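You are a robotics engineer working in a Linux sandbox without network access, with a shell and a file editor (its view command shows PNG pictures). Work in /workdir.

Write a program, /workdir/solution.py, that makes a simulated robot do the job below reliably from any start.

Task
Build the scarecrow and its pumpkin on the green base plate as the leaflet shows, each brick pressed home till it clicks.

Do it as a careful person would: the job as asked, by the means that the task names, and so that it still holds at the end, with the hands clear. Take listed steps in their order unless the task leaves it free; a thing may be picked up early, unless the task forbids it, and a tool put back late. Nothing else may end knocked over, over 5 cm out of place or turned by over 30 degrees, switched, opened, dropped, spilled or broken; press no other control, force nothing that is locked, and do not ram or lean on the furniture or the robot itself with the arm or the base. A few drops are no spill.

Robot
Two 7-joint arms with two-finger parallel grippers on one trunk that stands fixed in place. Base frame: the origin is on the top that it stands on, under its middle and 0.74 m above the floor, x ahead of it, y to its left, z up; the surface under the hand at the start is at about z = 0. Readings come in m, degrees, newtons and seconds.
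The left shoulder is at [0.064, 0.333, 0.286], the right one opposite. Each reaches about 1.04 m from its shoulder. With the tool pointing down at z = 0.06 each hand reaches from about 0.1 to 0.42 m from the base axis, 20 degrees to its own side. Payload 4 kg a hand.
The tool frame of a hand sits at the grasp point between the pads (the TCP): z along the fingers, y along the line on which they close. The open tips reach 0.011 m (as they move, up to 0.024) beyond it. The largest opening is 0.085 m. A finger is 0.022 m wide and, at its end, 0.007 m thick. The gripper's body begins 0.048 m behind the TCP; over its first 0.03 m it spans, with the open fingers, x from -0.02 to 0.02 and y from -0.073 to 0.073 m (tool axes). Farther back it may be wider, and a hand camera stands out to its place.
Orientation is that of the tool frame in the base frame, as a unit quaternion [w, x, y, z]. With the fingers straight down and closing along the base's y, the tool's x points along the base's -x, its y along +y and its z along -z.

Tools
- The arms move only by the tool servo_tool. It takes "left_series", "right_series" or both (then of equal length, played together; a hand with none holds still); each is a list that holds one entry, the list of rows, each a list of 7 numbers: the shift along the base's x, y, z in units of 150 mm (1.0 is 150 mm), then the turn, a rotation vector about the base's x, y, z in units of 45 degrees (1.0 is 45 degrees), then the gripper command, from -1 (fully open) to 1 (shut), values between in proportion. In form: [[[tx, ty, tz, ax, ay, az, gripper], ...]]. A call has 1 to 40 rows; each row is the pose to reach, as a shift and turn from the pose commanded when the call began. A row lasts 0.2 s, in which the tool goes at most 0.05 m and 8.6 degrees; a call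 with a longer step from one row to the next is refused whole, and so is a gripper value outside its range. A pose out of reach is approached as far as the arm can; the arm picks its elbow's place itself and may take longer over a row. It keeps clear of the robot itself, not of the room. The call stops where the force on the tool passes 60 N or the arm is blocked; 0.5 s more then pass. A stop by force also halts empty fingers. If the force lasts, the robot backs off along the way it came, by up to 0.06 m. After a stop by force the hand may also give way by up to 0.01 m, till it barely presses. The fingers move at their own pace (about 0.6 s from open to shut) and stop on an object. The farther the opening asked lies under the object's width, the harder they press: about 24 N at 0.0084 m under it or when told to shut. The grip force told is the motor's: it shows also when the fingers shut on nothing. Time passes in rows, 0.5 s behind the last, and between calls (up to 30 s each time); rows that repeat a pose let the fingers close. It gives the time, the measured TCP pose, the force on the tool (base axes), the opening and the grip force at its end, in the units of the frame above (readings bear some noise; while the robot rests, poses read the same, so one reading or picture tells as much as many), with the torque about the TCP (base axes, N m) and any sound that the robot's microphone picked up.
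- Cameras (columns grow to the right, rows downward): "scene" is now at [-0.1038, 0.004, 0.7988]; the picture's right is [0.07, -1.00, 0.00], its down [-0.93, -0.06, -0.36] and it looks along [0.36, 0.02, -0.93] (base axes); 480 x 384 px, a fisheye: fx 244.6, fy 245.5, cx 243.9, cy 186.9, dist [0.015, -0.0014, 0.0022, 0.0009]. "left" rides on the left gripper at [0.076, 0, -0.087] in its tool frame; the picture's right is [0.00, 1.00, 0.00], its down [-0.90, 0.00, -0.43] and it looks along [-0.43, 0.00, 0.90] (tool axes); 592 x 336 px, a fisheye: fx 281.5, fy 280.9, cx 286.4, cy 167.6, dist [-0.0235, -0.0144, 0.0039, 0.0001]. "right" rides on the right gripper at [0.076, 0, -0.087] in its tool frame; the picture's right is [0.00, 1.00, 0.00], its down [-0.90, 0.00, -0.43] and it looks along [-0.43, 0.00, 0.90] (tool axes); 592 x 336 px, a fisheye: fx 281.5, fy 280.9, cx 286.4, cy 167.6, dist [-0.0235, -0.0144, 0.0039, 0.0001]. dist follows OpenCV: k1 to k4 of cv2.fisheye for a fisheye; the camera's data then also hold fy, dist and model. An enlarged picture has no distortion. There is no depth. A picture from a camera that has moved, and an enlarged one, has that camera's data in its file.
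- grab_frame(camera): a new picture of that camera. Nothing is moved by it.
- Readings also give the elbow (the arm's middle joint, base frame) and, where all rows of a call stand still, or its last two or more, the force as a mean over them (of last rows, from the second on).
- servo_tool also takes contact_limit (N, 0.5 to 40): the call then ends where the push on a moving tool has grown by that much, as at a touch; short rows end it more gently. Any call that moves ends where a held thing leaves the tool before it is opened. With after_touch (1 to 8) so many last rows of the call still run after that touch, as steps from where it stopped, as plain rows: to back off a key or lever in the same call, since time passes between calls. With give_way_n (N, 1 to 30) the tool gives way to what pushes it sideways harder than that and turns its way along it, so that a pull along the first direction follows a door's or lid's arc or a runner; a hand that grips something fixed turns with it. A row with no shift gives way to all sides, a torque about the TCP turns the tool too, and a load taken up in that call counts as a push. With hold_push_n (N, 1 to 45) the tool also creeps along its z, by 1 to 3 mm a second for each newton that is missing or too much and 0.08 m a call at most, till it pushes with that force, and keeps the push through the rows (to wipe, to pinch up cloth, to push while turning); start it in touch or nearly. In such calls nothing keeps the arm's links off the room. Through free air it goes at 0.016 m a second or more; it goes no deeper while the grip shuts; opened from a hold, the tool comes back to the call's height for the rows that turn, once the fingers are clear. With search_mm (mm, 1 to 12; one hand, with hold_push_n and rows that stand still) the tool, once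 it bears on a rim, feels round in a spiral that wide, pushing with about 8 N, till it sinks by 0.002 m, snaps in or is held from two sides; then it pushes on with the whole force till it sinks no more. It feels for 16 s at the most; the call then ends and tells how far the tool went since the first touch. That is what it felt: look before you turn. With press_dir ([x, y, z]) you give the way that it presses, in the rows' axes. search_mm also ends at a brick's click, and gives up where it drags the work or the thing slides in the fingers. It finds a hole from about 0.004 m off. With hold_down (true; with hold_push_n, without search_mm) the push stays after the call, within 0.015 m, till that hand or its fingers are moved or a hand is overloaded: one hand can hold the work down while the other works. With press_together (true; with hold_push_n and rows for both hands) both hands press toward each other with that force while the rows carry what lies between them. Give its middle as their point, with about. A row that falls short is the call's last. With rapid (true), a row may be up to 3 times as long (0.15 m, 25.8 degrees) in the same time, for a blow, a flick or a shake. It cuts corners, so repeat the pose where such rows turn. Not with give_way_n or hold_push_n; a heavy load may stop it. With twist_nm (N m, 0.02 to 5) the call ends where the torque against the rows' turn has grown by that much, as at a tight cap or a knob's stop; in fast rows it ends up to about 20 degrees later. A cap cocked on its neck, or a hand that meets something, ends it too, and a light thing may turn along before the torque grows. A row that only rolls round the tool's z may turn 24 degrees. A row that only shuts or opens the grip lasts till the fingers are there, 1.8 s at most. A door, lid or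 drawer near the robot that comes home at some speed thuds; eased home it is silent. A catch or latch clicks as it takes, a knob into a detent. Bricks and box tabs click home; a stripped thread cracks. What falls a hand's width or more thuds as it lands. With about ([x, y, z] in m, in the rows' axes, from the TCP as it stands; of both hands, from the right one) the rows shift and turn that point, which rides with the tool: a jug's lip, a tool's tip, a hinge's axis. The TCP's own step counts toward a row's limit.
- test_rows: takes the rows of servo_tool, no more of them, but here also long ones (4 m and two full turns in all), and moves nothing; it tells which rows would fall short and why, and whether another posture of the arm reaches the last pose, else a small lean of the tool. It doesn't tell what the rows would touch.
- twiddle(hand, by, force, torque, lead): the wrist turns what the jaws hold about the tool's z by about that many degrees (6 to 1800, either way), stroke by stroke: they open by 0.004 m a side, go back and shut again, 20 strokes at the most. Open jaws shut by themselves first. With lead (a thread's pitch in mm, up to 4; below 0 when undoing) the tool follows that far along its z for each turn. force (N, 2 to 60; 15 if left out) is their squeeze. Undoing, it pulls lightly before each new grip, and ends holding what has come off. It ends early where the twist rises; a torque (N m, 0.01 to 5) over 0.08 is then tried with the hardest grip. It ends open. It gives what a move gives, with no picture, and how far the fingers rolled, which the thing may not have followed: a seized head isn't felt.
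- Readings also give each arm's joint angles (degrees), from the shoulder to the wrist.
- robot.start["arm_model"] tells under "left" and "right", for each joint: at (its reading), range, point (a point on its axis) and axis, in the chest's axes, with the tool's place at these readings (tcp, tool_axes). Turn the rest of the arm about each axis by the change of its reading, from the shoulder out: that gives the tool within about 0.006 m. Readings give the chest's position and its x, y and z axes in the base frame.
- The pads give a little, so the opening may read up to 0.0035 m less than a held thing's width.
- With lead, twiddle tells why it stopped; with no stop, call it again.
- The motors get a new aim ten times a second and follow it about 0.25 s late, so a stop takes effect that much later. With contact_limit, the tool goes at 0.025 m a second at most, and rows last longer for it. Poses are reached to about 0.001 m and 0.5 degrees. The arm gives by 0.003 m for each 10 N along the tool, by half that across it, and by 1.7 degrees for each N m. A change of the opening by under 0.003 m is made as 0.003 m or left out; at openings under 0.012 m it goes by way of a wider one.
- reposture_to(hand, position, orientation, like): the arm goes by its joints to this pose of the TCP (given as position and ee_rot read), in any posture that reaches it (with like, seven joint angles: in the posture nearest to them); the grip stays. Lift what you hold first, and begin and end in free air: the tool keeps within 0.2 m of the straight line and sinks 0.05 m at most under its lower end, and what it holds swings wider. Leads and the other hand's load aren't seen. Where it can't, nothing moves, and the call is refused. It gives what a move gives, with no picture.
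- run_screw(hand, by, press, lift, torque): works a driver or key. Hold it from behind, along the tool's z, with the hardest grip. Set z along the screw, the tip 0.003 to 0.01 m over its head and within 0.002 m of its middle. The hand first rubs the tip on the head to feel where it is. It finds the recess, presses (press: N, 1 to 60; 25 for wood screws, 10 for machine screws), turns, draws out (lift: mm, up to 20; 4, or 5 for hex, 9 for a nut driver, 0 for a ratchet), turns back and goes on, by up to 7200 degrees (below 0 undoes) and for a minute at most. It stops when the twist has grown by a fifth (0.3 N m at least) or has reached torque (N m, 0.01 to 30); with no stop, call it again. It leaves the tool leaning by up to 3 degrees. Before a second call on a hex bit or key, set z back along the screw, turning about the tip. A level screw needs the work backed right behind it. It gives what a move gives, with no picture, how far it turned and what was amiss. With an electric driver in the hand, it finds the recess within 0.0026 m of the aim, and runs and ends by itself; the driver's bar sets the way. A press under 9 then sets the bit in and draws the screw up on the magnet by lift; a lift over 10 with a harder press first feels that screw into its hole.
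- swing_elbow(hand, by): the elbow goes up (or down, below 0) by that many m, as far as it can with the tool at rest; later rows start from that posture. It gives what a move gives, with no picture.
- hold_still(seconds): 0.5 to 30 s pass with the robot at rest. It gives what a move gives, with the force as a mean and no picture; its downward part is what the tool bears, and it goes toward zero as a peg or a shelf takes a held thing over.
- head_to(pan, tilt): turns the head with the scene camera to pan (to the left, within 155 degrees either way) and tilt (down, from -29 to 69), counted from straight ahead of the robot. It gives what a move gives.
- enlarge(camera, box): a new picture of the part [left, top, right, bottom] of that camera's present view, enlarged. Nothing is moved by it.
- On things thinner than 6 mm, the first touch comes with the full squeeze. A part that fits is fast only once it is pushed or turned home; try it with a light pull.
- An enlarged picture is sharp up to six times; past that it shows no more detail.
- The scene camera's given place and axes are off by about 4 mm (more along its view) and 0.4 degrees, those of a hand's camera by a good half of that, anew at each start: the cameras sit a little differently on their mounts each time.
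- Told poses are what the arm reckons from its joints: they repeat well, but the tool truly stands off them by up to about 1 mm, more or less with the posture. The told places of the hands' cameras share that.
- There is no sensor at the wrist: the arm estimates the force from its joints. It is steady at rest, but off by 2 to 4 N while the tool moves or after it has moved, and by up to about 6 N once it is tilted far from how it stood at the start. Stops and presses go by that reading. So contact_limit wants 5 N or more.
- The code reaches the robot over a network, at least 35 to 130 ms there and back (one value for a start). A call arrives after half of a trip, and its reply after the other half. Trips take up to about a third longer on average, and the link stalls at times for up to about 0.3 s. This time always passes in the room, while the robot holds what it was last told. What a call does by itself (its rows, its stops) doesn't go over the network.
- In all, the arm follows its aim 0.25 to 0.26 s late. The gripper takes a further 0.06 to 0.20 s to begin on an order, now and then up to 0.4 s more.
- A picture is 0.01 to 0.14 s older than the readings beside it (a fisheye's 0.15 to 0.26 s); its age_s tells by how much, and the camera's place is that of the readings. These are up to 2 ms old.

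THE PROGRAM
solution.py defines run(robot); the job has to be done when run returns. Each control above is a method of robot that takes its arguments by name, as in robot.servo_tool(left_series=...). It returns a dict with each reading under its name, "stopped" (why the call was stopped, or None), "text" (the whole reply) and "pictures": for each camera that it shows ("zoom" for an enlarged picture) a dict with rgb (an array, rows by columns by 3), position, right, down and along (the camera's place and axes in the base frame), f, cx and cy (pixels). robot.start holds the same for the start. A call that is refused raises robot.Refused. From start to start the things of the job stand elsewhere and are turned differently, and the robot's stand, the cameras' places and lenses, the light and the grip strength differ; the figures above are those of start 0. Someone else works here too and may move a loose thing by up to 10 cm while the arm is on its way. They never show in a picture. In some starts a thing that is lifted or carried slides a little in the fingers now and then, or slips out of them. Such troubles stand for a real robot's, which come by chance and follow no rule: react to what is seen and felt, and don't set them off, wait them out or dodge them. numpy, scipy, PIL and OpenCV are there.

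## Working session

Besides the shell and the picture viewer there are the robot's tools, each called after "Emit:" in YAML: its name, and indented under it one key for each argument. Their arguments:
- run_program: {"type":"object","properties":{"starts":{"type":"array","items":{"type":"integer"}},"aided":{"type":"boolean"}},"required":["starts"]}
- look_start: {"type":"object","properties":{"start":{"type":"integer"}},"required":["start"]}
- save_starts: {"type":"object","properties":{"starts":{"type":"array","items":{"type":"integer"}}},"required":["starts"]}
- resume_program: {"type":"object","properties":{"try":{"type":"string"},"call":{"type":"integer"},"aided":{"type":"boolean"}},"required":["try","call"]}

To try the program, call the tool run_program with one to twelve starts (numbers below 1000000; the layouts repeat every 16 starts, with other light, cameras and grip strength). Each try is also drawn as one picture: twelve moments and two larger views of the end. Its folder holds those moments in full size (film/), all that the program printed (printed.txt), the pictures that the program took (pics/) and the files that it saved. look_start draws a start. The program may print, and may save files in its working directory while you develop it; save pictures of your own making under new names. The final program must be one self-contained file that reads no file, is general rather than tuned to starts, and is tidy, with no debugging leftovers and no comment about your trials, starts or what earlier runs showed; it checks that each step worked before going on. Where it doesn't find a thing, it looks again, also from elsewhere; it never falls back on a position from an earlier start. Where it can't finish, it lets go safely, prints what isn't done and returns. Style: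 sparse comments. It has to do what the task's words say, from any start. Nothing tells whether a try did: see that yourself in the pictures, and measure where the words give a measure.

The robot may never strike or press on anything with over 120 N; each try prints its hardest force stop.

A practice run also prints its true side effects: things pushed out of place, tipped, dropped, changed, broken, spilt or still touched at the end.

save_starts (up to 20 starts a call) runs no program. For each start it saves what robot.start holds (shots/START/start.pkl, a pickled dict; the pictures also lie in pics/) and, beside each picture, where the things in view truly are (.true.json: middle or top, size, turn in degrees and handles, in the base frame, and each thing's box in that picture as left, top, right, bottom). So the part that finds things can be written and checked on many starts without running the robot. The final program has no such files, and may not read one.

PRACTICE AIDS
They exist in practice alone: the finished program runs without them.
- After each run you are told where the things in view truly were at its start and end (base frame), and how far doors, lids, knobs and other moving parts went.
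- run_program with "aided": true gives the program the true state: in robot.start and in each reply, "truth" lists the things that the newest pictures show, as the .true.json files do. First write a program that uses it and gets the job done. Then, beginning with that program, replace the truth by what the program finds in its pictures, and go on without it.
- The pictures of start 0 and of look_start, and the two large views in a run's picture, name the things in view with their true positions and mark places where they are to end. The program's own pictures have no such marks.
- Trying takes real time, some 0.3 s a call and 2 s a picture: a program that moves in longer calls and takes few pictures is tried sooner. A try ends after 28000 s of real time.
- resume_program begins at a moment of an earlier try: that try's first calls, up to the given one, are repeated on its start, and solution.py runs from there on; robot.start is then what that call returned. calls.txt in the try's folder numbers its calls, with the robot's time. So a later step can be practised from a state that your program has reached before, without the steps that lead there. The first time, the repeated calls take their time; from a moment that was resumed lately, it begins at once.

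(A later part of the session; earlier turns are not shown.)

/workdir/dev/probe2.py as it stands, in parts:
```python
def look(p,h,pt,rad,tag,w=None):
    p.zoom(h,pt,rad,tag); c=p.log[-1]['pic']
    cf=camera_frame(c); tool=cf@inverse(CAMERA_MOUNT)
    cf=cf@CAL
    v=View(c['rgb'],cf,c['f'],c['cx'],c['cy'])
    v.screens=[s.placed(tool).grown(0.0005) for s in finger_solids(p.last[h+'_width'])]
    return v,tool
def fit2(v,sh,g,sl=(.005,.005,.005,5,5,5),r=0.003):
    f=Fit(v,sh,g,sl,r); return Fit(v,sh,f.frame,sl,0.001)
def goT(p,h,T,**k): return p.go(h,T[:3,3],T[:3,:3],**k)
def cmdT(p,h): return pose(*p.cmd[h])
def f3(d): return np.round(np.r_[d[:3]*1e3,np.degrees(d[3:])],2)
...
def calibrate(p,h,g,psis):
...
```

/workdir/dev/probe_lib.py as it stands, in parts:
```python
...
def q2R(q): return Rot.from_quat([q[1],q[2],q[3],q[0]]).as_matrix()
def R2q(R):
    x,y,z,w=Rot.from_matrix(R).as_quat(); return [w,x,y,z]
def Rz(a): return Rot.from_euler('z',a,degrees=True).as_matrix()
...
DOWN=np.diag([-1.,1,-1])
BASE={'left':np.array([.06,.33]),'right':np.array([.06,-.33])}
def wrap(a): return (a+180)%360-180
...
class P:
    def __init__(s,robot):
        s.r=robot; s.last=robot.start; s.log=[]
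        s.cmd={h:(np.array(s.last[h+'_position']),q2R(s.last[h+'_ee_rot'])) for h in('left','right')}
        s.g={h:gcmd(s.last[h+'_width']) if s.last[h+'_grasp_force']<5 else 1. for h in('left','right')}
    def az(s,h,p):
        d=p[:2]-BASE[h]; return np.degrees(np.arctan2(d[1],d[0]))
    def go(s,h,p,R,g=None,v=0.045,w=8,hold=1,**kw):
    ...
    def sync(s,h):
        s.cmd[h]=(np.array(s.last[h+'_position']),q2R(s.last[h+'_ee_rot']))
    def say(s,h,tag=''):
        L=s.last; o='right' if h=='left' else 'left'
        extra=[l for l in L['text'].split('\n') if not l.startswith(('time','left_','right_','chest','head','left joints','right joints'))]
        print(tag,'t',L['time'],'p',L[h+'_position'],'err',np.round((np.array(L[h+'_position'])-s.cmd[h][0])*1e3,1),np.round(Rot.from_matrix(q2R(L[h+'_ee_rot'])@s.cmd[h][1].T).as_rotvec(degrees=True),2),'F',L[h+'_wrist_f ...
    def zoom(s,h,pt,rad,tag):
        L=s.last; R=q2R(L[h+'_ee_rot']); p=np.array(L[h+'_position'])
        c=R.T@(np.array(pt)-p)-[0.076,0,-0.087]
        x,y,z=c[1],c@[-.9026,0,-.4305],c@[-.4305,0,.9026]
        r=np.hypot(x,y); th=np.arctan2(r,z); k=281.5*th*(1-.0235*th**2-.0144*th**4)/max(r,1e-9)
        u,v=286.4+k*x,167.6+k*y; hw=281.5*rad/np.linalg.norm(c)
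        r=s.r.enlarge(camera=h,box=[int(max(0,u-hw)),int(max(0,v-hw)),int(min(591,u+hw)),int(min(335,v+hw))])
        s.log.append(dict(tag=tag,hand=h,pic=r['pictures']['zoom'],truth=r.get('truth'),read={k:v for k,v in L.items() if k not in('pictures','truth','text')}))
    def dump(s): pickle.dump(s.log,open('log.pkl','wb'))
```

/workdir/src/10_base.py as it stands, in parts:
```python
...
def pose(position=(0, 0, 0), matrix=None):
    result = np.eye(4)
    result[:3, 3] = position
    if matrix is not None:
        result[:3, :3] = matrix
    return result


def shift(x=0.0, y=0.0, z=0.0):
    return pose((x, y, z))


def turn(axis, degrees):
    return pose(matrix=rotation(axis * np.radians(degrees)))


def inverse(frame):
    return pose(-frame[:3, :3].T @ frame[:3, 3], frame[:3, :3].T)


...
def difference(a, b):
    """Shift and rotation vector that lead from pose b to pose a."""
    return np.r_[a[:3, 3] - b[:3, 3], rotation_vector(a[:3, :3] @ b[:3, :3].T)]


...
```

Emit:
run_program:
  starts: [8]
  aided: true

```text
start 8: the program crashed; ended at 18 s after 9 calls; force stops 0; side effects: none; picture: runs/006_start8/film.png
truly, at the start (base frame, m): green base plate middle [0.402, -0.08, 0.014], turned -2.0 degrees; brown two-by-three brick middle [0.728, -0.146, 0.017], turned -93.0 degrees; brown two-by-three brick middle [0.579, -0.21, 0.012], turned -16.0 degrees; blue two-by-two brick middle [0.225, 0.076, 0.021], turned 172.0 degrees; blue two-by-two brick middle [0.079, 0.103, 0.016], turned 135.0 degrees; blue two-by-six brick middle [0.13, 0.032, 0.021], turned 178.0 degrees; red two-by-four brick middle [0.684, 0.025, 0.021], turned -1.0 degrees; red two-by-eight brick middle [0.215, -0.038, 0.021], turned -179.0 degrees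; yellow two-by-two brick middle [0.381, 0.059, 0.021], turned -72.0 degrees; yellow two-by-two brick middle [0.149, -0.281, 0.012], turned 71.0 degrees; orange round brick middle [0.073, -0.094, 0.021], turned -147.0 degrees; black two-by-four building plate middle [0.558, -0.062, 0.014], turned 169.0 degrees; black two-by-two brick middle [0.547, -0.124, 0.021], turned 178.0 degrees; orange round brick middle [0.181, -0.16, 0.012], turned -30.0 degrees; scarecrow leaflet middle [0.368, 0.233, 0.133], turned 2.0 degrees; brick play board middle [0.397, -0.023, 0.005], turned 0.0 degrees
truly, at the end (base frame, m): green base plate middle [0.402, -0.08, 0.014], turned -2.0 degrees; brown two-by-three brick middle [0.579, -0.21, 0.012], turned -16.0 degrees; blue two-by-two brick middle [0.225, 0.076, 0.021], turned 172.0 degrees; blue two-by-two brick middle [0.079, 0.103, 0.016], turned 135.0 degrees; blue two-by-six brick middle [0.13, 0.032, 0.021], turned 178.0 degrees; red two-by-four brick middle [0.684, 0.025, 0.021], turned -1.0 degrees; red two-by-eight brick middle [0.215, -0.038, 0.021], turned -179.0 degrees; yellow two-by-two brick middle [0.381, 0.059, 0.021], turned -72.0 degrees; yellow two-by-two brick middle [0.149, -0.281, 0.012], turned 71.0 degrees; orange round brick middle [0.073, -0.094, 0.021], turned -147.0 degrees; black two-by-four building plate middle [0.558, -0.062, 0.014], turned 169.0 degrees; black two-by-two brick middle [0.547, -0.124, 0.021], turned 178.0 degrees; orange round brick middle [0.181, -0.16, 0.012], turned -30.0 degrees; brick play board middle [0.397, -0.023, 0.005], turned 0.0 degrees; scarecrow leaflet middle [0.368, 0.233, 0.133], turned 2.0 degrees
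Traceback (most recent call last):
  File "solution.py", line 505, in run
    G=calibrate(p,h,G,(-180,-90,-230))
  File "solution.py", line 488, in calibrate
    v,tool=look(p,h,g[:3,3],0.085,'plate'); f=fit2(v,BASE.shape,shift(z=-.004)@g,r=.004); obs.append((v.frame,inverse(v.frame)@f.frame))
                                                     ^^^^^^^^^^
AttributeError: 'dict' object has no attribute 'shape'
```

```bash
cd /workdir; sed -i "s/^BASE={'left'/ABASE={'left'/; s/p\[:2\]-BASE\[h\]/p[:2]-ABASE[h]/" solution.py dev/probe_lib.py; python3 -c "
import cv2,numpy as np,glob
f=sorted(glob.glob('runs/006_start8/pics/*zoom.png'))
cv2.imwrite('/tmp/a.png',np.hstack([cv2.imread(x) for x in f[:2]]))"
```

```text
(no output)
```

View /tmp/a.png

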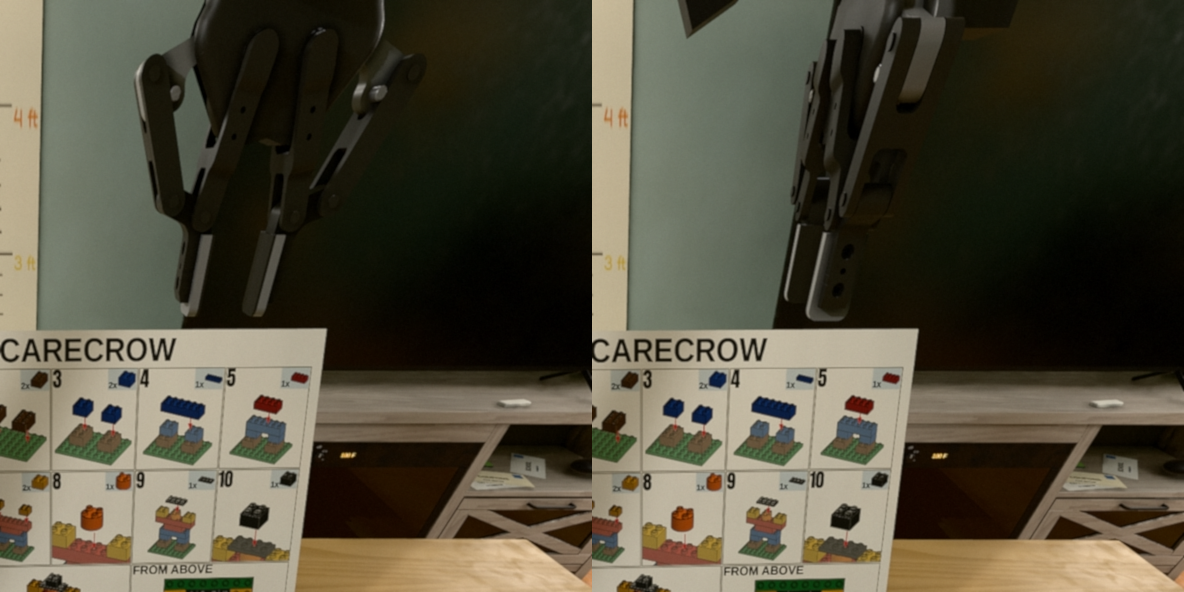

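Emit:
run_program:
  starts: [8]
  aided: true

```text
start 8: the program ran to its end; ended at 88 s after 75 calls; force stops 0; side effects: none; picture: runs/007_start8/film.png
truly, at the start (base frame, m): green base plate middle [0.402, -0.08, 0.014], turned -2.0 degrees; brown two-by-three brick middle [0.728, -0.146, 0.017], turned -93.0 degrees; brown two-by-three brick middle [0.579, -0.21, 0.012], turned -16.0 degrees; blue two-by-two brick middle [0.225, 0.076, 0.021], turned 172.0 degrees; blue two-by-two brick middle [0.079, 0.103, 0.016], turned 135.0 degrees; blue two-by-six brick middle [0.13, 0.032, 0.021], turned 178.0 degrees; red two-by-four brick middle [0.684, 0.025, 0.021], turned -1.0 degrees; red two-by-eight brick middle [0.215, -0.038, 0.021], turned -179.0 degrees; yellow two-by-two brick middle [0.381, 0.059, 0.021], turned -72.0 degrees; yellow two-by-two brick middle [0.149, -0.281, 0.012], turned 71.0 degrees; orange round brick middle [0.073, -0.094, 0.021], turned -147.0 degrees; black two-by-four building plate middle [0.558, -0.062, 0.014], turned 169.0 degrees; black two-by-two brick middle [0.547, -0.124, 0.021], turned 178.0 degrees; orange round brick middle [0.181, -0.16, 0.012], turned -30.0 degrees; scarecrow leaflet middle [0.368, 0.233, 0.133], turned 2.0 degrees; brick play board middle [0.397, -0.023, 0.005], turned 0.0 degrees
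truly, at the end (base frame, m): green base plate middle [0.403, -0.08, 0.014], turned -1.0 degrees; brown two-by-three brick middle [0.728, -0.146, 0.017], turned -93.0 degrees; brown two-by-three brick middle [0.435, -0.073, 0.027], turned 89.0 degrees; blue two-by-two brick middle [0.225, 0.076, 0.021], turned 172.0 degrees; blue two-by-two brick middle [0.079, 0.103, 0.016], turned 136.0 degrees; blue two-by-six brick middle [0.13, 0.032, 0.021], turned 178.0 degrees; red two-by-four brick middle [0.685, 0.025, 0.021], turned -1.0 degrees; red two-by-eight brick middle [0.215, -0.038, 0.021], turned -179.0 degrees; yellow two-by-two brick middle [0.381, 0.059, 0.021], turned -72.0 degrees; yellow two-by-two brick middle [0.149, -0.281, 0.012], turned 71.0 degrees; orange round brick middle [0.074, -0.094, 0.021], turned -147.0 degrees; black two-by-four building plate middle [0.559, -0.062, 0.014], turned 169.0 degrees; black two-by-two brick middle [0.547, -0.124, 0.021], turned 178.0 degrees; orange round brick middle [0.181, -0.16, 0.012], turned -30.0 degrees; brick play board middle [0.398, -0.023, 0.005], turned 0.0 degrees; scarecrow leaflet middle [0.368, 0.233, 0.133], turned 2.0 degrees
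 [0.72 0.8 ] [0.78 0.85]
  up t 73.1 p [0.4353, -0.074, 0.0536] err [-0.2 -0.3 -0.2] [ 0.16 -0.   -0.  ] F [-1.7, 1.4, 0.4] w 0.0316 25.9 q [17.0, 42.1, -25.7, 103.4, 26.1, 40.2, 31.2] 
push t 75.4 p [0.4358, -0.0742, 0.048] err [0.3 0.  1. ] [0.45 0.08 0.12] F [-0.6, 1.1, 0.8] w 0.0316 26.1 q [16.6, 42.7, -25.7, 103.8, 26.4, 39.1, 31.7] 
push t 76.5 p [0.4358, -0.0742, 0.0479] err [0.3 0.  2.9] [ 0.37 -0.    0.28] F [-1.9, 0.1, 6.2] w 0.0316 26.3 q [16.7, 42.7, -25.7, 103.8, 26.4, 39.1, 31.6] 
push t 77.7 p [0.4358, -0.0742, 0.0478] err [0.3 0.  4.8] [ 0.37 -0.    0.28] F [-2.3, -0.1, 8.2] w 0.0316 25.8 q [16.7, 42.7, -25.7, 103.8, 26.4, 39.1, 31.6] 
push t 78.8 p [0.4359, -0.0743, 0.0474] err [ 0.4 -0.1  6.4] [ 0.37 -0.    0.28] F [-3.3, -0.9, 12.2] w 0.0316 26.0 q [16.7, 42.8, -25.6, 103.8, 26.5, 39.0, 31.6] 
push t 79.9 p [0.4356, -0.0739, 0.0453] err [0.1 0.3 6.3] [ 0.37 -0.    0.28] F [-2.5, -0.5, 12.1] w 0.0316 25.7 q [16.8, 43.0, -25.5, 103.9, 26.6, 38.7, 31.5] 
push t 80.9 p [0.4355, -0.0737, 0.0448] err [0.  0.5 7.8] [ 0.13 -0.08  0.2 ] F [-2.6, -0.8, 15.8] w 0.0316 25.6 q [17.3, 43.0, -25.2, 103.8, 26.8, 38.8, 31.2] ['heard: click']
push t 82.0 p [0.4359, -0.0737, 0.0445] err [0.4 0.5 9.5] [ 0.29 -0.08  0.2 ] F [-3.6, -0.2, 18.2] w 0.0316 25.9 q [17.2, 43.0, -25.2, 103.9, 26.8, 38.6, 31.2] 
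push t 83.0 p [0.4359, -0.0738, 0.0444] err [ 0.4  0.4 11.4] [ 0.37 -0.17  0.2 ] F [-4.6, -1.0, 22.2] w 0.0316 26.4 q [17.1, 43.0, -25.3, 104.0, 26.8, 38.5, 31.3] 
push t 84.1 p [0.4357, -0.0737, 0.0429] err [ 0.2  0.5 11.9] [ 0.37 -0.17  0.2 ] F [-6.2, -1.7, 24.1] w 0.0316 26.1 q [17.1, 43.2, -25.2, 104.0, 26.8, 38.2, 31.3] 
pushed brick-seat [ 0.09  0.4   0.52 -0.34 -0.11  0.02] H [ 1.27 -0.05 -2.3   0.05 -1.31 -0.02] plate [-31.44  -7.11 -19.08   0.13   0.12  90.36] cam-cmd [ 0.03  0.94 11.88  0.45 -0.11  0.24] told-cmd [ 0.23  0.55 11.95  0.37 -0.17  0.2 ] [0.66 0.8 ] [0.85 0.84]
relax t 85.2 p [0.4351, -0.0741, 0.0436] err [-0.4  0.1 -0.4] [ 0.29 -0.08  0.11] F [-0.4, 1.1, -1.2] w 0.0316 26.2 q [17.1, 43.0, -25.2, 104.0, 26.7, 38.4, 31.2] 
open t 86.3 p [0.4351, -0.074, 0.0435] err [-0.4  0.2 -0.5] [ 0.29 -0.08  0.11] F [-0.4, 1.0, -0.6] w 0.0456 0.1 q [17.1, 43.0, -25.2, 104.0, 26.7, 38.4, 31.2] 
open brick-seat [ 0.08  0.52  0.7  -0.24  0.1  -0.1 ] H [ 1.51  0.05 -1.89  0.14 -1.14  0.04] plate [-32.    -7.41 -19.04   0.04   0.11  90.36] cam-cmd [-0.66  0.56 -0.46  0.33 -0.04  0.17] told-cmd [-0.37  0.25 -0.45  0.29 -0.08  0.11] [0.72 0.8 ] [0.76 0.8 ]
```

```bash
cd /workdir; head -33 runs/007_start8/printed.txt | sed -e 's/ q \[.*//' -e 's/  */ /g' | cut -c1-300
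```

```text
cal [-1.34 2.73 -4.08 0.29 -0.04 -0.01] [ 0.4 0.1 -0.1 0.3 0.7 -0. -0.1 -0.2 -0.4 0.2 -0.3 -0.4 -0.3 0. 0.4 0.3 0.3 0.4 -0.3 0.7 -1. 1. -0.1 -0. ]
brick [ 0.13 -0.7 -0.19 0.04 0.17 0.17] [0.79791734 0.96851296 0.76101322 0. 0. ]
closed t 32.2 p [0.5788, -0.2105, 0.0294] err [-0.3 0.2 0.2] [ 0. 0. -0.15] F [0.3, 1.9, 0.0] w 0.0316 25.8
closed [-0.09 0.2 0.23 -0. -0.02 0.02] [0.81682674 0.79488728 0.67948668 0. 0. ]
H [ 0.74 0.02 -0.04 -0.01 0.02 -0.15]
hover brick-seat [-0.64 0.63 11.91 -0.17 -0.18 0.01] H [ 1.2 -0.06 -0.55 -0.04 -0.25 -0.06] plate [-32.26 -7.06 -19.05 -0.02 0.16 89.92] cam-cmd [-0.59 0.24 -0.52 -0.02 -0.07 0.01] told-cmd [-0.28 -0.14 -0.16 -0.06 -0.09 0.06] [0.72 0.83] [0.77 0.87]
hover brick-seat [-0.13 -0.38 8.27 -0.48 0.15 -0.19] H [ 1.15 -0.06 -0.51 0.33 -0.46 0.08] plate [-32.18 -6.95 -18.78 0.09 0.15 89.95] cam-cmd [-0.61 0.01 0.03 -0.22 -0.22 -0. ] told-cmd [-0.32 -0.61 -0.06 -0.23 -0.27 0.07] [0.69 0.82] [0.8 0.87]
hover brick-seat [-0.13 0.74 8.43 0.11 -0.03 -0.09] H [ 1.15 -0.06 -0.56 0.12 -0.36 -0.01] plate [-32.53 -7.12 -18.73 0.1 0.16 89.95] cam-cmd [-1.09 0.5 0.45 -0.2 -0.03 -0.19] told-cmd [-0.44 0.21 0.42 -0.23 -0.12 -0.2 ] [0.69 0.82] [0.81 0.86]
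hover brick-seat [-0.09 -0.34 7.25 0.03 0.28 -0.19] H [ 1.14 -0.09 -0.54 0.44 -0.41 0.14] plate [-32.5 -7.02 -18.77 0.14 0.13 89.9 ] cam-cmd [-1.11 0.23 -0.31 -0.09 -0.07 -0.28] told-cmd [-0.67 -0.15 -0.15 -0.12 -0.16 -0.29] [0.68 0.84] [0.76 0.87]
touch 1.6 0 t 44.8 p [0.4372, -0.0741, 0.049] err [0. 0. 0.] [0. 0. 0.] F [-0.9, 1.7, 0.0] w 0.0316 26.0
 brick-seat [ 2.19 0.13 4.77 -0.06 0.07 -0.1 ] H [ 1.22 -0.1 -0.58 0.21 -0.43 0.05] plate [-32.45 -7.2 -19.13 0.19 0.1 89.89] cam-cmd [-0.49 0.27 -0.25 0.01 0.11 -0.01] told-cmd [0. 0. 0. 0. 0. 0.] [0.69 0.8 ] [0.78 0.85]
 up t 45.7 p [0.4368, -0.0741, 0.055] err [-0.4 0. 0. ] [ 0. 0. -0.] F [0.0, 2.1, -0.5] w 0.0316 25.9
touch 1.2 0 t 48.7 p [0.4363, -0.0741, 0.049] err [0. 0. 0.] [0. 0. 0.] F [-1.2, 0.6, 0.7] w 0.0316 25.5
 brick-seat [ 1.07 0.06 4.69 -0.08 0.17 0.38] H [ 1.22 -0.07 -0.61 0.14 -0.51 0.04] plate [-32.31 -7. -19.02 0.12 0.06 89.92] cam-cmd [-0.59 0.42 -0.2 0.06 0.06 -0.07] told-cmd [0. 0. 0. 0. 0. 0.] [0.69 0.82] [0.77 0.86]
 up t 49.6 p [0.436, -0.0742, 0.0552] err [-0.3 -0.1 0.2] [ 0.16 -0. -0. ] F [-1.7, 0.3, -2.4] w 0.0316 26.1
touch 0.8 0 t 52.4 p [0.4367, -0.0743, 0.0492] err [0. 0. 0.] [0. 0. 0.] F [-0.1, 0.9, 1.5] w 0.0316 25.7
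 brick-seat [1.72 0.11 4.95 0.5 0.31 0.35] H [ 1.26 -0.08 -0.68 0.22 -0.41 0.05] plate [-32.51 -7.26 -18.89 0.18 0.1 89.92] cam-cmd [-0.5 0.28 -0.14 0.06 0.02 -0. ] told-cmd [0. 0. 0. 0. 0. 0.] [0.71 0.8 ] [0.75 0.85]
 up t 53.2 p [0.4365, -0.0743, 0.0553] err [-0.2 0. 0.1] [0. 0. 0.] F [-1.2, 0.0, -0.1] w 0.0316 26.0
touch 0.4 0 t 56.1 p [0.4357, -0.0741, 0.0489] err [0. 0. 0.] [0. 0. 0.] F [0.3, 1.6, 0.6] w 0.0316 25.7
 brick-seat [ 0.84 0.02 4.65 -0.06 0.16 -0.06] H [ 1.18 -0.05 -0.57 0.15 -0.45 -0. ] plate [-32.55 -7.17 -18.75 0.19 0.11 89.87] cam-cmd [-0.46 0.22 0.12 0.04 -0.05 -0.03] told-cmd [0. 0. 0. 0. 0. 0.] [0.71 0.83] [0.86 0.85]
 up t 57.0 p [0.4353, -0.0741, 0.0549] err [-0.4 0. 0. ] [-0. -0.16 -0. ] F [-0.6, 1.1, -1.2] w 0.0316 25.3
touch 0 0 t 60.2 p [0.4355, -0.074, 0.0485] err [0. 0. 0.] [0. 0. 0.] F [-1.1, 1.8, 0.2] w 0.0316 26.0
 brick-seat [ 0.06 0.12 4.17 -0.06 0.16 0.21] H [ 1.23 -0.04 -0.62 0.12 -0.52 -0.03] plate [-31.74 -7.05 -18.75 0.15 0.06 90.11] cam-cmd [-0.29 0.41 0.02 -0.05 0.09 0.05] told-cmd [0. 0. 0. 0. 0. 0.] [0.71 0.82] [0.72 0.85]
 up t 61.1 p [0.4357, -0.0739, 0.0551] err [0.2 0.1 0.6] [ 0. -0. 0.16] F [0.2, 0.8, 0.4] w 0.0316 26.3
touch 0 1.2 t 64.0 p [0.4357, -0.073, 0.0491] err [0. 0. 0.] [0. 0. 0.] F [-1.0, -0.3, 0.2] w 0.0316 25.8
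 brick-seat [ 0.07 0.84 4.64 -0.12 0.06 0.08] H [ 1.16 -0.05 -0.53 0.08 -0.53 -0.09] plate [-31.8 -7.09 -18.77 0.2 0.07 90.31] cam-cmd [-0.54 0.27 -0.05 0.09 0.06 -0.1 ] told-cmd [0. 0. 0. 0. 0. 0.] [0.69 0.82] [0.76 0.85]
 up t 65.1 p [0.4354, -0.0732, 0.0556] err [-0.3 -0.2 0.5] [ 0.16 -0. -0. ] F [0.4, -0.3, 0.0] w 0.0316 26.0
touch 0 0.8 t 68.1 p [0.4353, -0.0736, 0.0481] err [0. 0. 0.] [0. 0. 0.] F [-2.3, -1.0, 0.5] w 0.0316 25.8
 brick-seat [ 0.03 0.17 3.85 -0.02 0.16 -0.26] H [ 1.23 -0.08 -0.64 0.14 -0.5 0.07] plate [-31.86 -6.92 -18.98 0.11 0.07 90.05] cam-cmd [-0.21 0.18 -0.14 0.08 0.05 -0.06] told-cmd [0. 0. 0. 0. 0. 0.] [0.71 0.79] [0.72 0.84]
 up t 68.9 p [0.4352, -0.0739, 0.0545] err [-0.1 -0.3 0.4] [ 0.16 -0. -0. ] F [0.1, 1.7, -1.0] w 0.0316 26.0
touch 0 0.4 t 72.2 p [0.4355, -0.0737, 0.0478] err [0. 0. 0.] [0. 0. 0.] F [-0.1, 0.7, -0.2] w 0.0316 26.0
 brick-seat [ 0.06 0.17 3.58 -0.16 0.05 -0. ] H [ 1.24 -0.06 -0.63 0.08 -0.62 -0.07] plate [-31.66 -6.82 -18.98 0.15 0.11 89.89] cam-cmd [-0.16 0.27 -0.13 0.08 0.04 -0.11] told-cmd [0. 0. 0. 0. 0. 0.] [0.72 0.8 ] [0.78 0.85]
 up t 73.1 p [0.4353, -0.074, 0.0536] err [-0.2 -0.3 -0.2] [ 0.16 -0. -0. ] F [-1.7, 1.4, 0.4] w 0.0316 25.9
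```

```bash
cd /workdir
cat src/10_base.py src/20_vision.py dev/probe_lib.py dev/probe2.py > solution.py; cat >> solution.py <<'EOF'
def run(robot):
    np.set_printoptions(suppress=True,linewidth=200)
    p=P(robot); T=robot.start['truth']; h='left'
    pl=T[0]; G=shift(*pl['centre'][:2],0.0154)@turn(Z,pl['yaw'])
    p.go(h,[0.3,-0.15,0.2],Rz(0)@DOWN)
    G=calibrate(p,h,G,(0,90,180))
    A=pose([G[0,3],G[1,3],0.08],Rz(150)@DOWN); goT(p,h,A)
    def m(tag):
        v,tool=look(p,h,G[:3,3],0.06,tag); g=fit2(v,BASE.shape,G,(.005,.005,.005,5,5,5),r=0.002)
        true=G@inverse(g.frame)@tool; L=p.last; told=pose(L[h+'_position'],q2R(L[h+'_ee_rot']))
        c=cmdT(p,h); print('%-8s'%tag,'true-cmd',f3(difference(true,c))[[0,1,2,5]],'cam-cmd',f3(difference(tool,c))[[0,1,2,5]],'told-cmd',f3(difference(told,c))[[0,1,2,5]])
    m('first'); m('again')
    p.last=robot.hold_still(seconds=2); m('still')
    for k in range(3): goT(p,h,A,hold=0); m('zero')
    goT(p,h,A,hold=8); m('zero8')
    for d in (.3,.6,.9,.6,.3,0): goT(p,h,shift(y=d/1e3)@A,hold=0); m('y%.1f'%d)
    for k in range(3):
        goT(p,h,shift(z=0.012)@A,hold=0); goT(p,h,A,v=0.003,hold=0); m('down')
    for k in range(3):
        goT(p,h,shift(z=0.012)@A,hold=0); goT(p,h,A,v=0.001,hold=3); m('slow')
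    for k in range(2):
        goT(p,h,shift(y=0.012)@A,hold=0); goT(p,h,A,v=0.003,hold=0); m('from y+')
        goT(p,h,shift(y=-0.012)@A,hold=0); goT(p,h,A,v=0.003,hold=0); m('from y-')
    t=time.time()
    goT(p,h,shift(z=0.2)@A); p.say(h,'up')
    r=p.last=robot.swing_elbow(hand=h,by=0.3); p.say(h,'swing'); print(r['left_elbow'],time.time()-t)
    r=p.last=robot.reposture_to(hand=h,position=[0.45,0.1,0.35],orientation=R2q(Rz(150)@DOWN),like=[30,20,0,90,0,70,0]); p.cmd[h]=(np.array([.45,.1,.35]),Rz(150)@DOWN); p.say(h,'rep'); print(time.time()-t)
    goT(p,h,cmdT(p,h)); p.say(h,'zero')
    try:
        r=p.last=robot.reposture_to(hand=h,position=[0.06,0.75,0.35],orientation=R2q(Rz(270)@DOWN),like=[-90,10,0,100,0,70,0]); p.sync(h); p.say(h,'rep'); print(time.time()-t)
    except robot.Refused as e: print('refused',e)
    print(robot.test_rows(left_series=[[[0,0,-1,0,0,0,-1]]])['text'])
    p.dump()
EOF
```

```text
(no output)
```

Emit:
run_program:
  starts: [12]
  aided: true

```text
start 12: the program ran to its end; ended at 70 s after 68 calls; force stops 0; side effects: none; picture: runs/008_start12/film.png
truly, at the start (base frame, m): green base plate middle [0.327, -0.212, 0.014], turned 104.0 degrees; brown two-by-three brick middle [0.104, -0.445, 0.012], turned 96.0 degrees; brown two-by-three brick middle [0.262, -0.413, 0.021], turned -82.0 degrees; blue two-by-two brick middle [0.387, -0.026, 0.021], turned -175.0 degrees; blue two-by-two brick middle [0.462, 0.074, 0.012], turned -7.0 degrees; blue two-by-six brick middle [0.358, 0.063, 0.021], turned 1.0 degrees; red two-by-four brick middle [0.391, -0.408, 0.021], turned 68.0 degrees; red two-by-eight brick middle [0.31, -0.048, 0.021], turned 90.0 degrees; yellow two-by-two brick middle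 [0.448, -0.215, 0.017], turned -134.0 degrees; yellow two-by-two brick middle [0.19, 0.053, 0.012], turned -170.0 degrees; orange round brick middle [0.192, -0.073, 0.012], turned 120.0 degrees; black two-by-four building plate middle [0.339, -0.559, 0.014], turned 26.0 degrees; black two-by-two brick middle [0.188, -0.415, 0.012], turned 59.0 degrees; orange round brick middle [0.262, 0.115, 0.016], turned 160.0 degrees; scarecrow leaflet middle [0.617, -0.233, 0.133], turned -88.0 degrees; orange t-shirt middle [0.317, -0.742, 0.033], its own corners (two of the hem, then the upper outer ends) [[0.262, -0.773, 0.006], [0.273, -0.707, 0.006], [0.298, -0.658, 0.008], [0.345, -0.766, 0.005]], the middle of its top edge [0.317, -0.68, 0.031], 21% lying open
truly, at the end (base frame, m): green base plate middle [0.327, -0.212, 0.014], turned 104.0 degrees; brown two-by-three brick middle [0.104, -0.445, 0.012], turned 96.0 degrees; brown two-by-three brick middle [0.262, -0.413, 0.021], turned -82.0 degrees; blue two-by-two brick middle [0.387, -0.026, 0.021], turned -175.0 degrees; blue two-by-two brick middle [0.462, 0.074, 0.012], turned -7.0 degrees; blue two-by-six brick middle [0.358, 0.063, 0.021], turned 1.0 degrees; red two-by-four brick middle [0.391, -0.408, 0.021], turned 68.0 degrees; red two-by-eight brick middle [0.31, -0.048, 0.021], turned 90.0 degrees; yellow two-by-two brick middle [0.448, -0.215, 0.017], turned -134.0 degrees; yellow two-by-two brick middle [0.19, 0.053, 0.012], turned -170.0 degrees; orange round brick middle [0.192, -0.073, 0.012], turned 120.0 degrees; black two-by-four building plate middle [0.339, -0.559, 0.014], turned 26.0 degrees; black two-by-two brick middle [0.188, -0.415, 0.012], turned 59.0 degrees; orange round brick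 middle [0.262, 0.115, 0.016], turned 160.0 degrees; orange t-shirt middle [0.317, -0.742, 0.033], its own corners (two of the hem, then the upper outer ends) [[0.262, -0.773, 0.006], [0.273, -0.707, 0.006], [0.298, -0.658, 0.008], [0.345, -0.766, 0.005]], the middle of its top edge [0.317, -0.68, 0.031], 21% lying open; scarecrow leaflet middle [0.617, -0.233, 0.133], turned -88.0 degrees
-cmd [-0.15  0.38  0.2   0.2 ]
y0.9     true-cmd [-0.62 -1.44 -4.11 -0.01] cam-cmd [-0.06  0.44  0.14  0.15] told-cmd [-0.15  0.08  0.1   0.2 ]
y0.6     true-cmd [-0.59 -1.12 -4.49  0.01] cam-cmd [-0.06  0.74  0.14  0.15] told-cmd [-0.15  0.38  0.1   0.2 ]
y0.3     true-cmd [-0.17 -1.06 -2.69 -0.33] cam-cmd [-0.06  1.04  0.14  0.15] told-cmd [-0.15  0.68  0.1   0.2 ]
y0.0     true-cmd [-0.91 -1.71 -0.61 -0.02] cam-cmd [-0.18  0.49 -0.13  0.16] told-cmd [-0.45 -0.12  0.1   0.2 ]
down     true-cmd [ 0.1  -0.49 -5.9   0.12] cam-cmd [ 0.57  1.1  -0.58  0.16] told-cmd [ 0.75  0.58 -0.3   0.2 ]
down     true-cmd [ 0.16 -0.14 -5.72  0.25] cam-cmd [0.29 0.66 0.29 0.17] told-cmd [ 0.45 -0.12  0.1   0.2 ]
down     true-cmd [-0.03 -1.46 -2.67 -0.33] cam-cmd [0.2  0.78 0.19 0.16] told-cmd [-0.05 -0.12  0.    0.2 ]
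slow     true-cmd [-0.57 -1.05 -0.11 -0.08] cam-cmd [0.13 1.05 0.65 0.16] told-cmd [0.15 0.28 0.4  0.2 ]
slow     true-cmd [-0.32 -1.28 -2.1  -0.36] cam-cmd [-0.06  1.15  0.65  0.16] told-cmd [-0.05  0.28  0.4   0.2 ]
slow     true-cmd [ 0.04 -1.39 -1.52 -0.46] cam-cmd [0.23 1.15 0.36 0.17] told-cmd [0.35 0.18 0.2  0.2 ]
from y+  true-cmd [ 0.01 -1.41 -2.04 -0.38] cam-cmd [ 0.31  1.11 -0.    0.17] told-cmd [ 0.25  0.18 -0.1   0.2 ]
from y-  true-cmd [-0.59 -0.81 -0.54 -0.04] cam-cmd [0.12 1.08 0.83 0.16] told-cmd [0.15 0.18 0.8  0.2 ]
from y+  true-cmd [-0.47 -0.22 -2.84  0.13] cam-cmd [-0.18  1.1   0.48  0.17] told-cmd [-0.05  0.48  0.3   0.2 ]
from y-  true-cmd [-1.35 -1.2   0.05 -0.04] cam-cmd [0.04 1.31 0.43 0.14] told-cmd [0.25 0.38 0.2  0.2 ]
up t 59.1 p [0.3276, -0.2125, 0.2808] err [0.2 0.3 0.8] [ 0.08 -0.14  0.2 ] F [-0.7, -0.1, 2.1] w 0.0851 0.0 q [77.8, 46.0, 38.8, 47.3, -26.7, 93.3, -20.5] 
swing t 60.8 p [0.3274, -0.2125, 0.2803] err [0.  0.3 0.3] [ 0.11 -0.03  0.2 ] F [1.6, 0.3, 0.6] w 0.0851 0.1 q [68.8, 43.7, 13.5, 46.7, -9.2, 90.4, -29.2] ['left hand out of reach, approached as far as the arm can: row 1']
[0.1708, 0.0599, 0.589] 2.6696596145629883
rep t 63.3 p [0.45, 0.1008, 0.3507] err [0.  0.8 0.7] [-0.11  0.03 -0.02] F [0.5, 0.6, 0.4] w 0.0851 0.0 q [29.8, 19.3, -0.7, 74.9, 0.2, 85.8, -0.5] 
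4.719178915023804
zero t 64.2 p [0.4502, 0.1004, 0.3504] err [0.2 0.4 0.4] [ 0.03  0.11 -0.02] F [0.5, 0.2, 0.5] w 0.0851 0.1 q [29.9, 19.4, -0.6, 74.8, 0.2, 85.9, -0.6] 
rep t 69.8 p [0.0593, 0.7502, 0.3503] err [0. 0. 0.] [0. 0. 0.] F [0.9, -0.2, 1.1] w 0.0851 0.1 q [-77.9, 14.9, 17.0, 81.4, -4.6, 84.5, 4.7] 
9.110691547393799
every row is in reach
```

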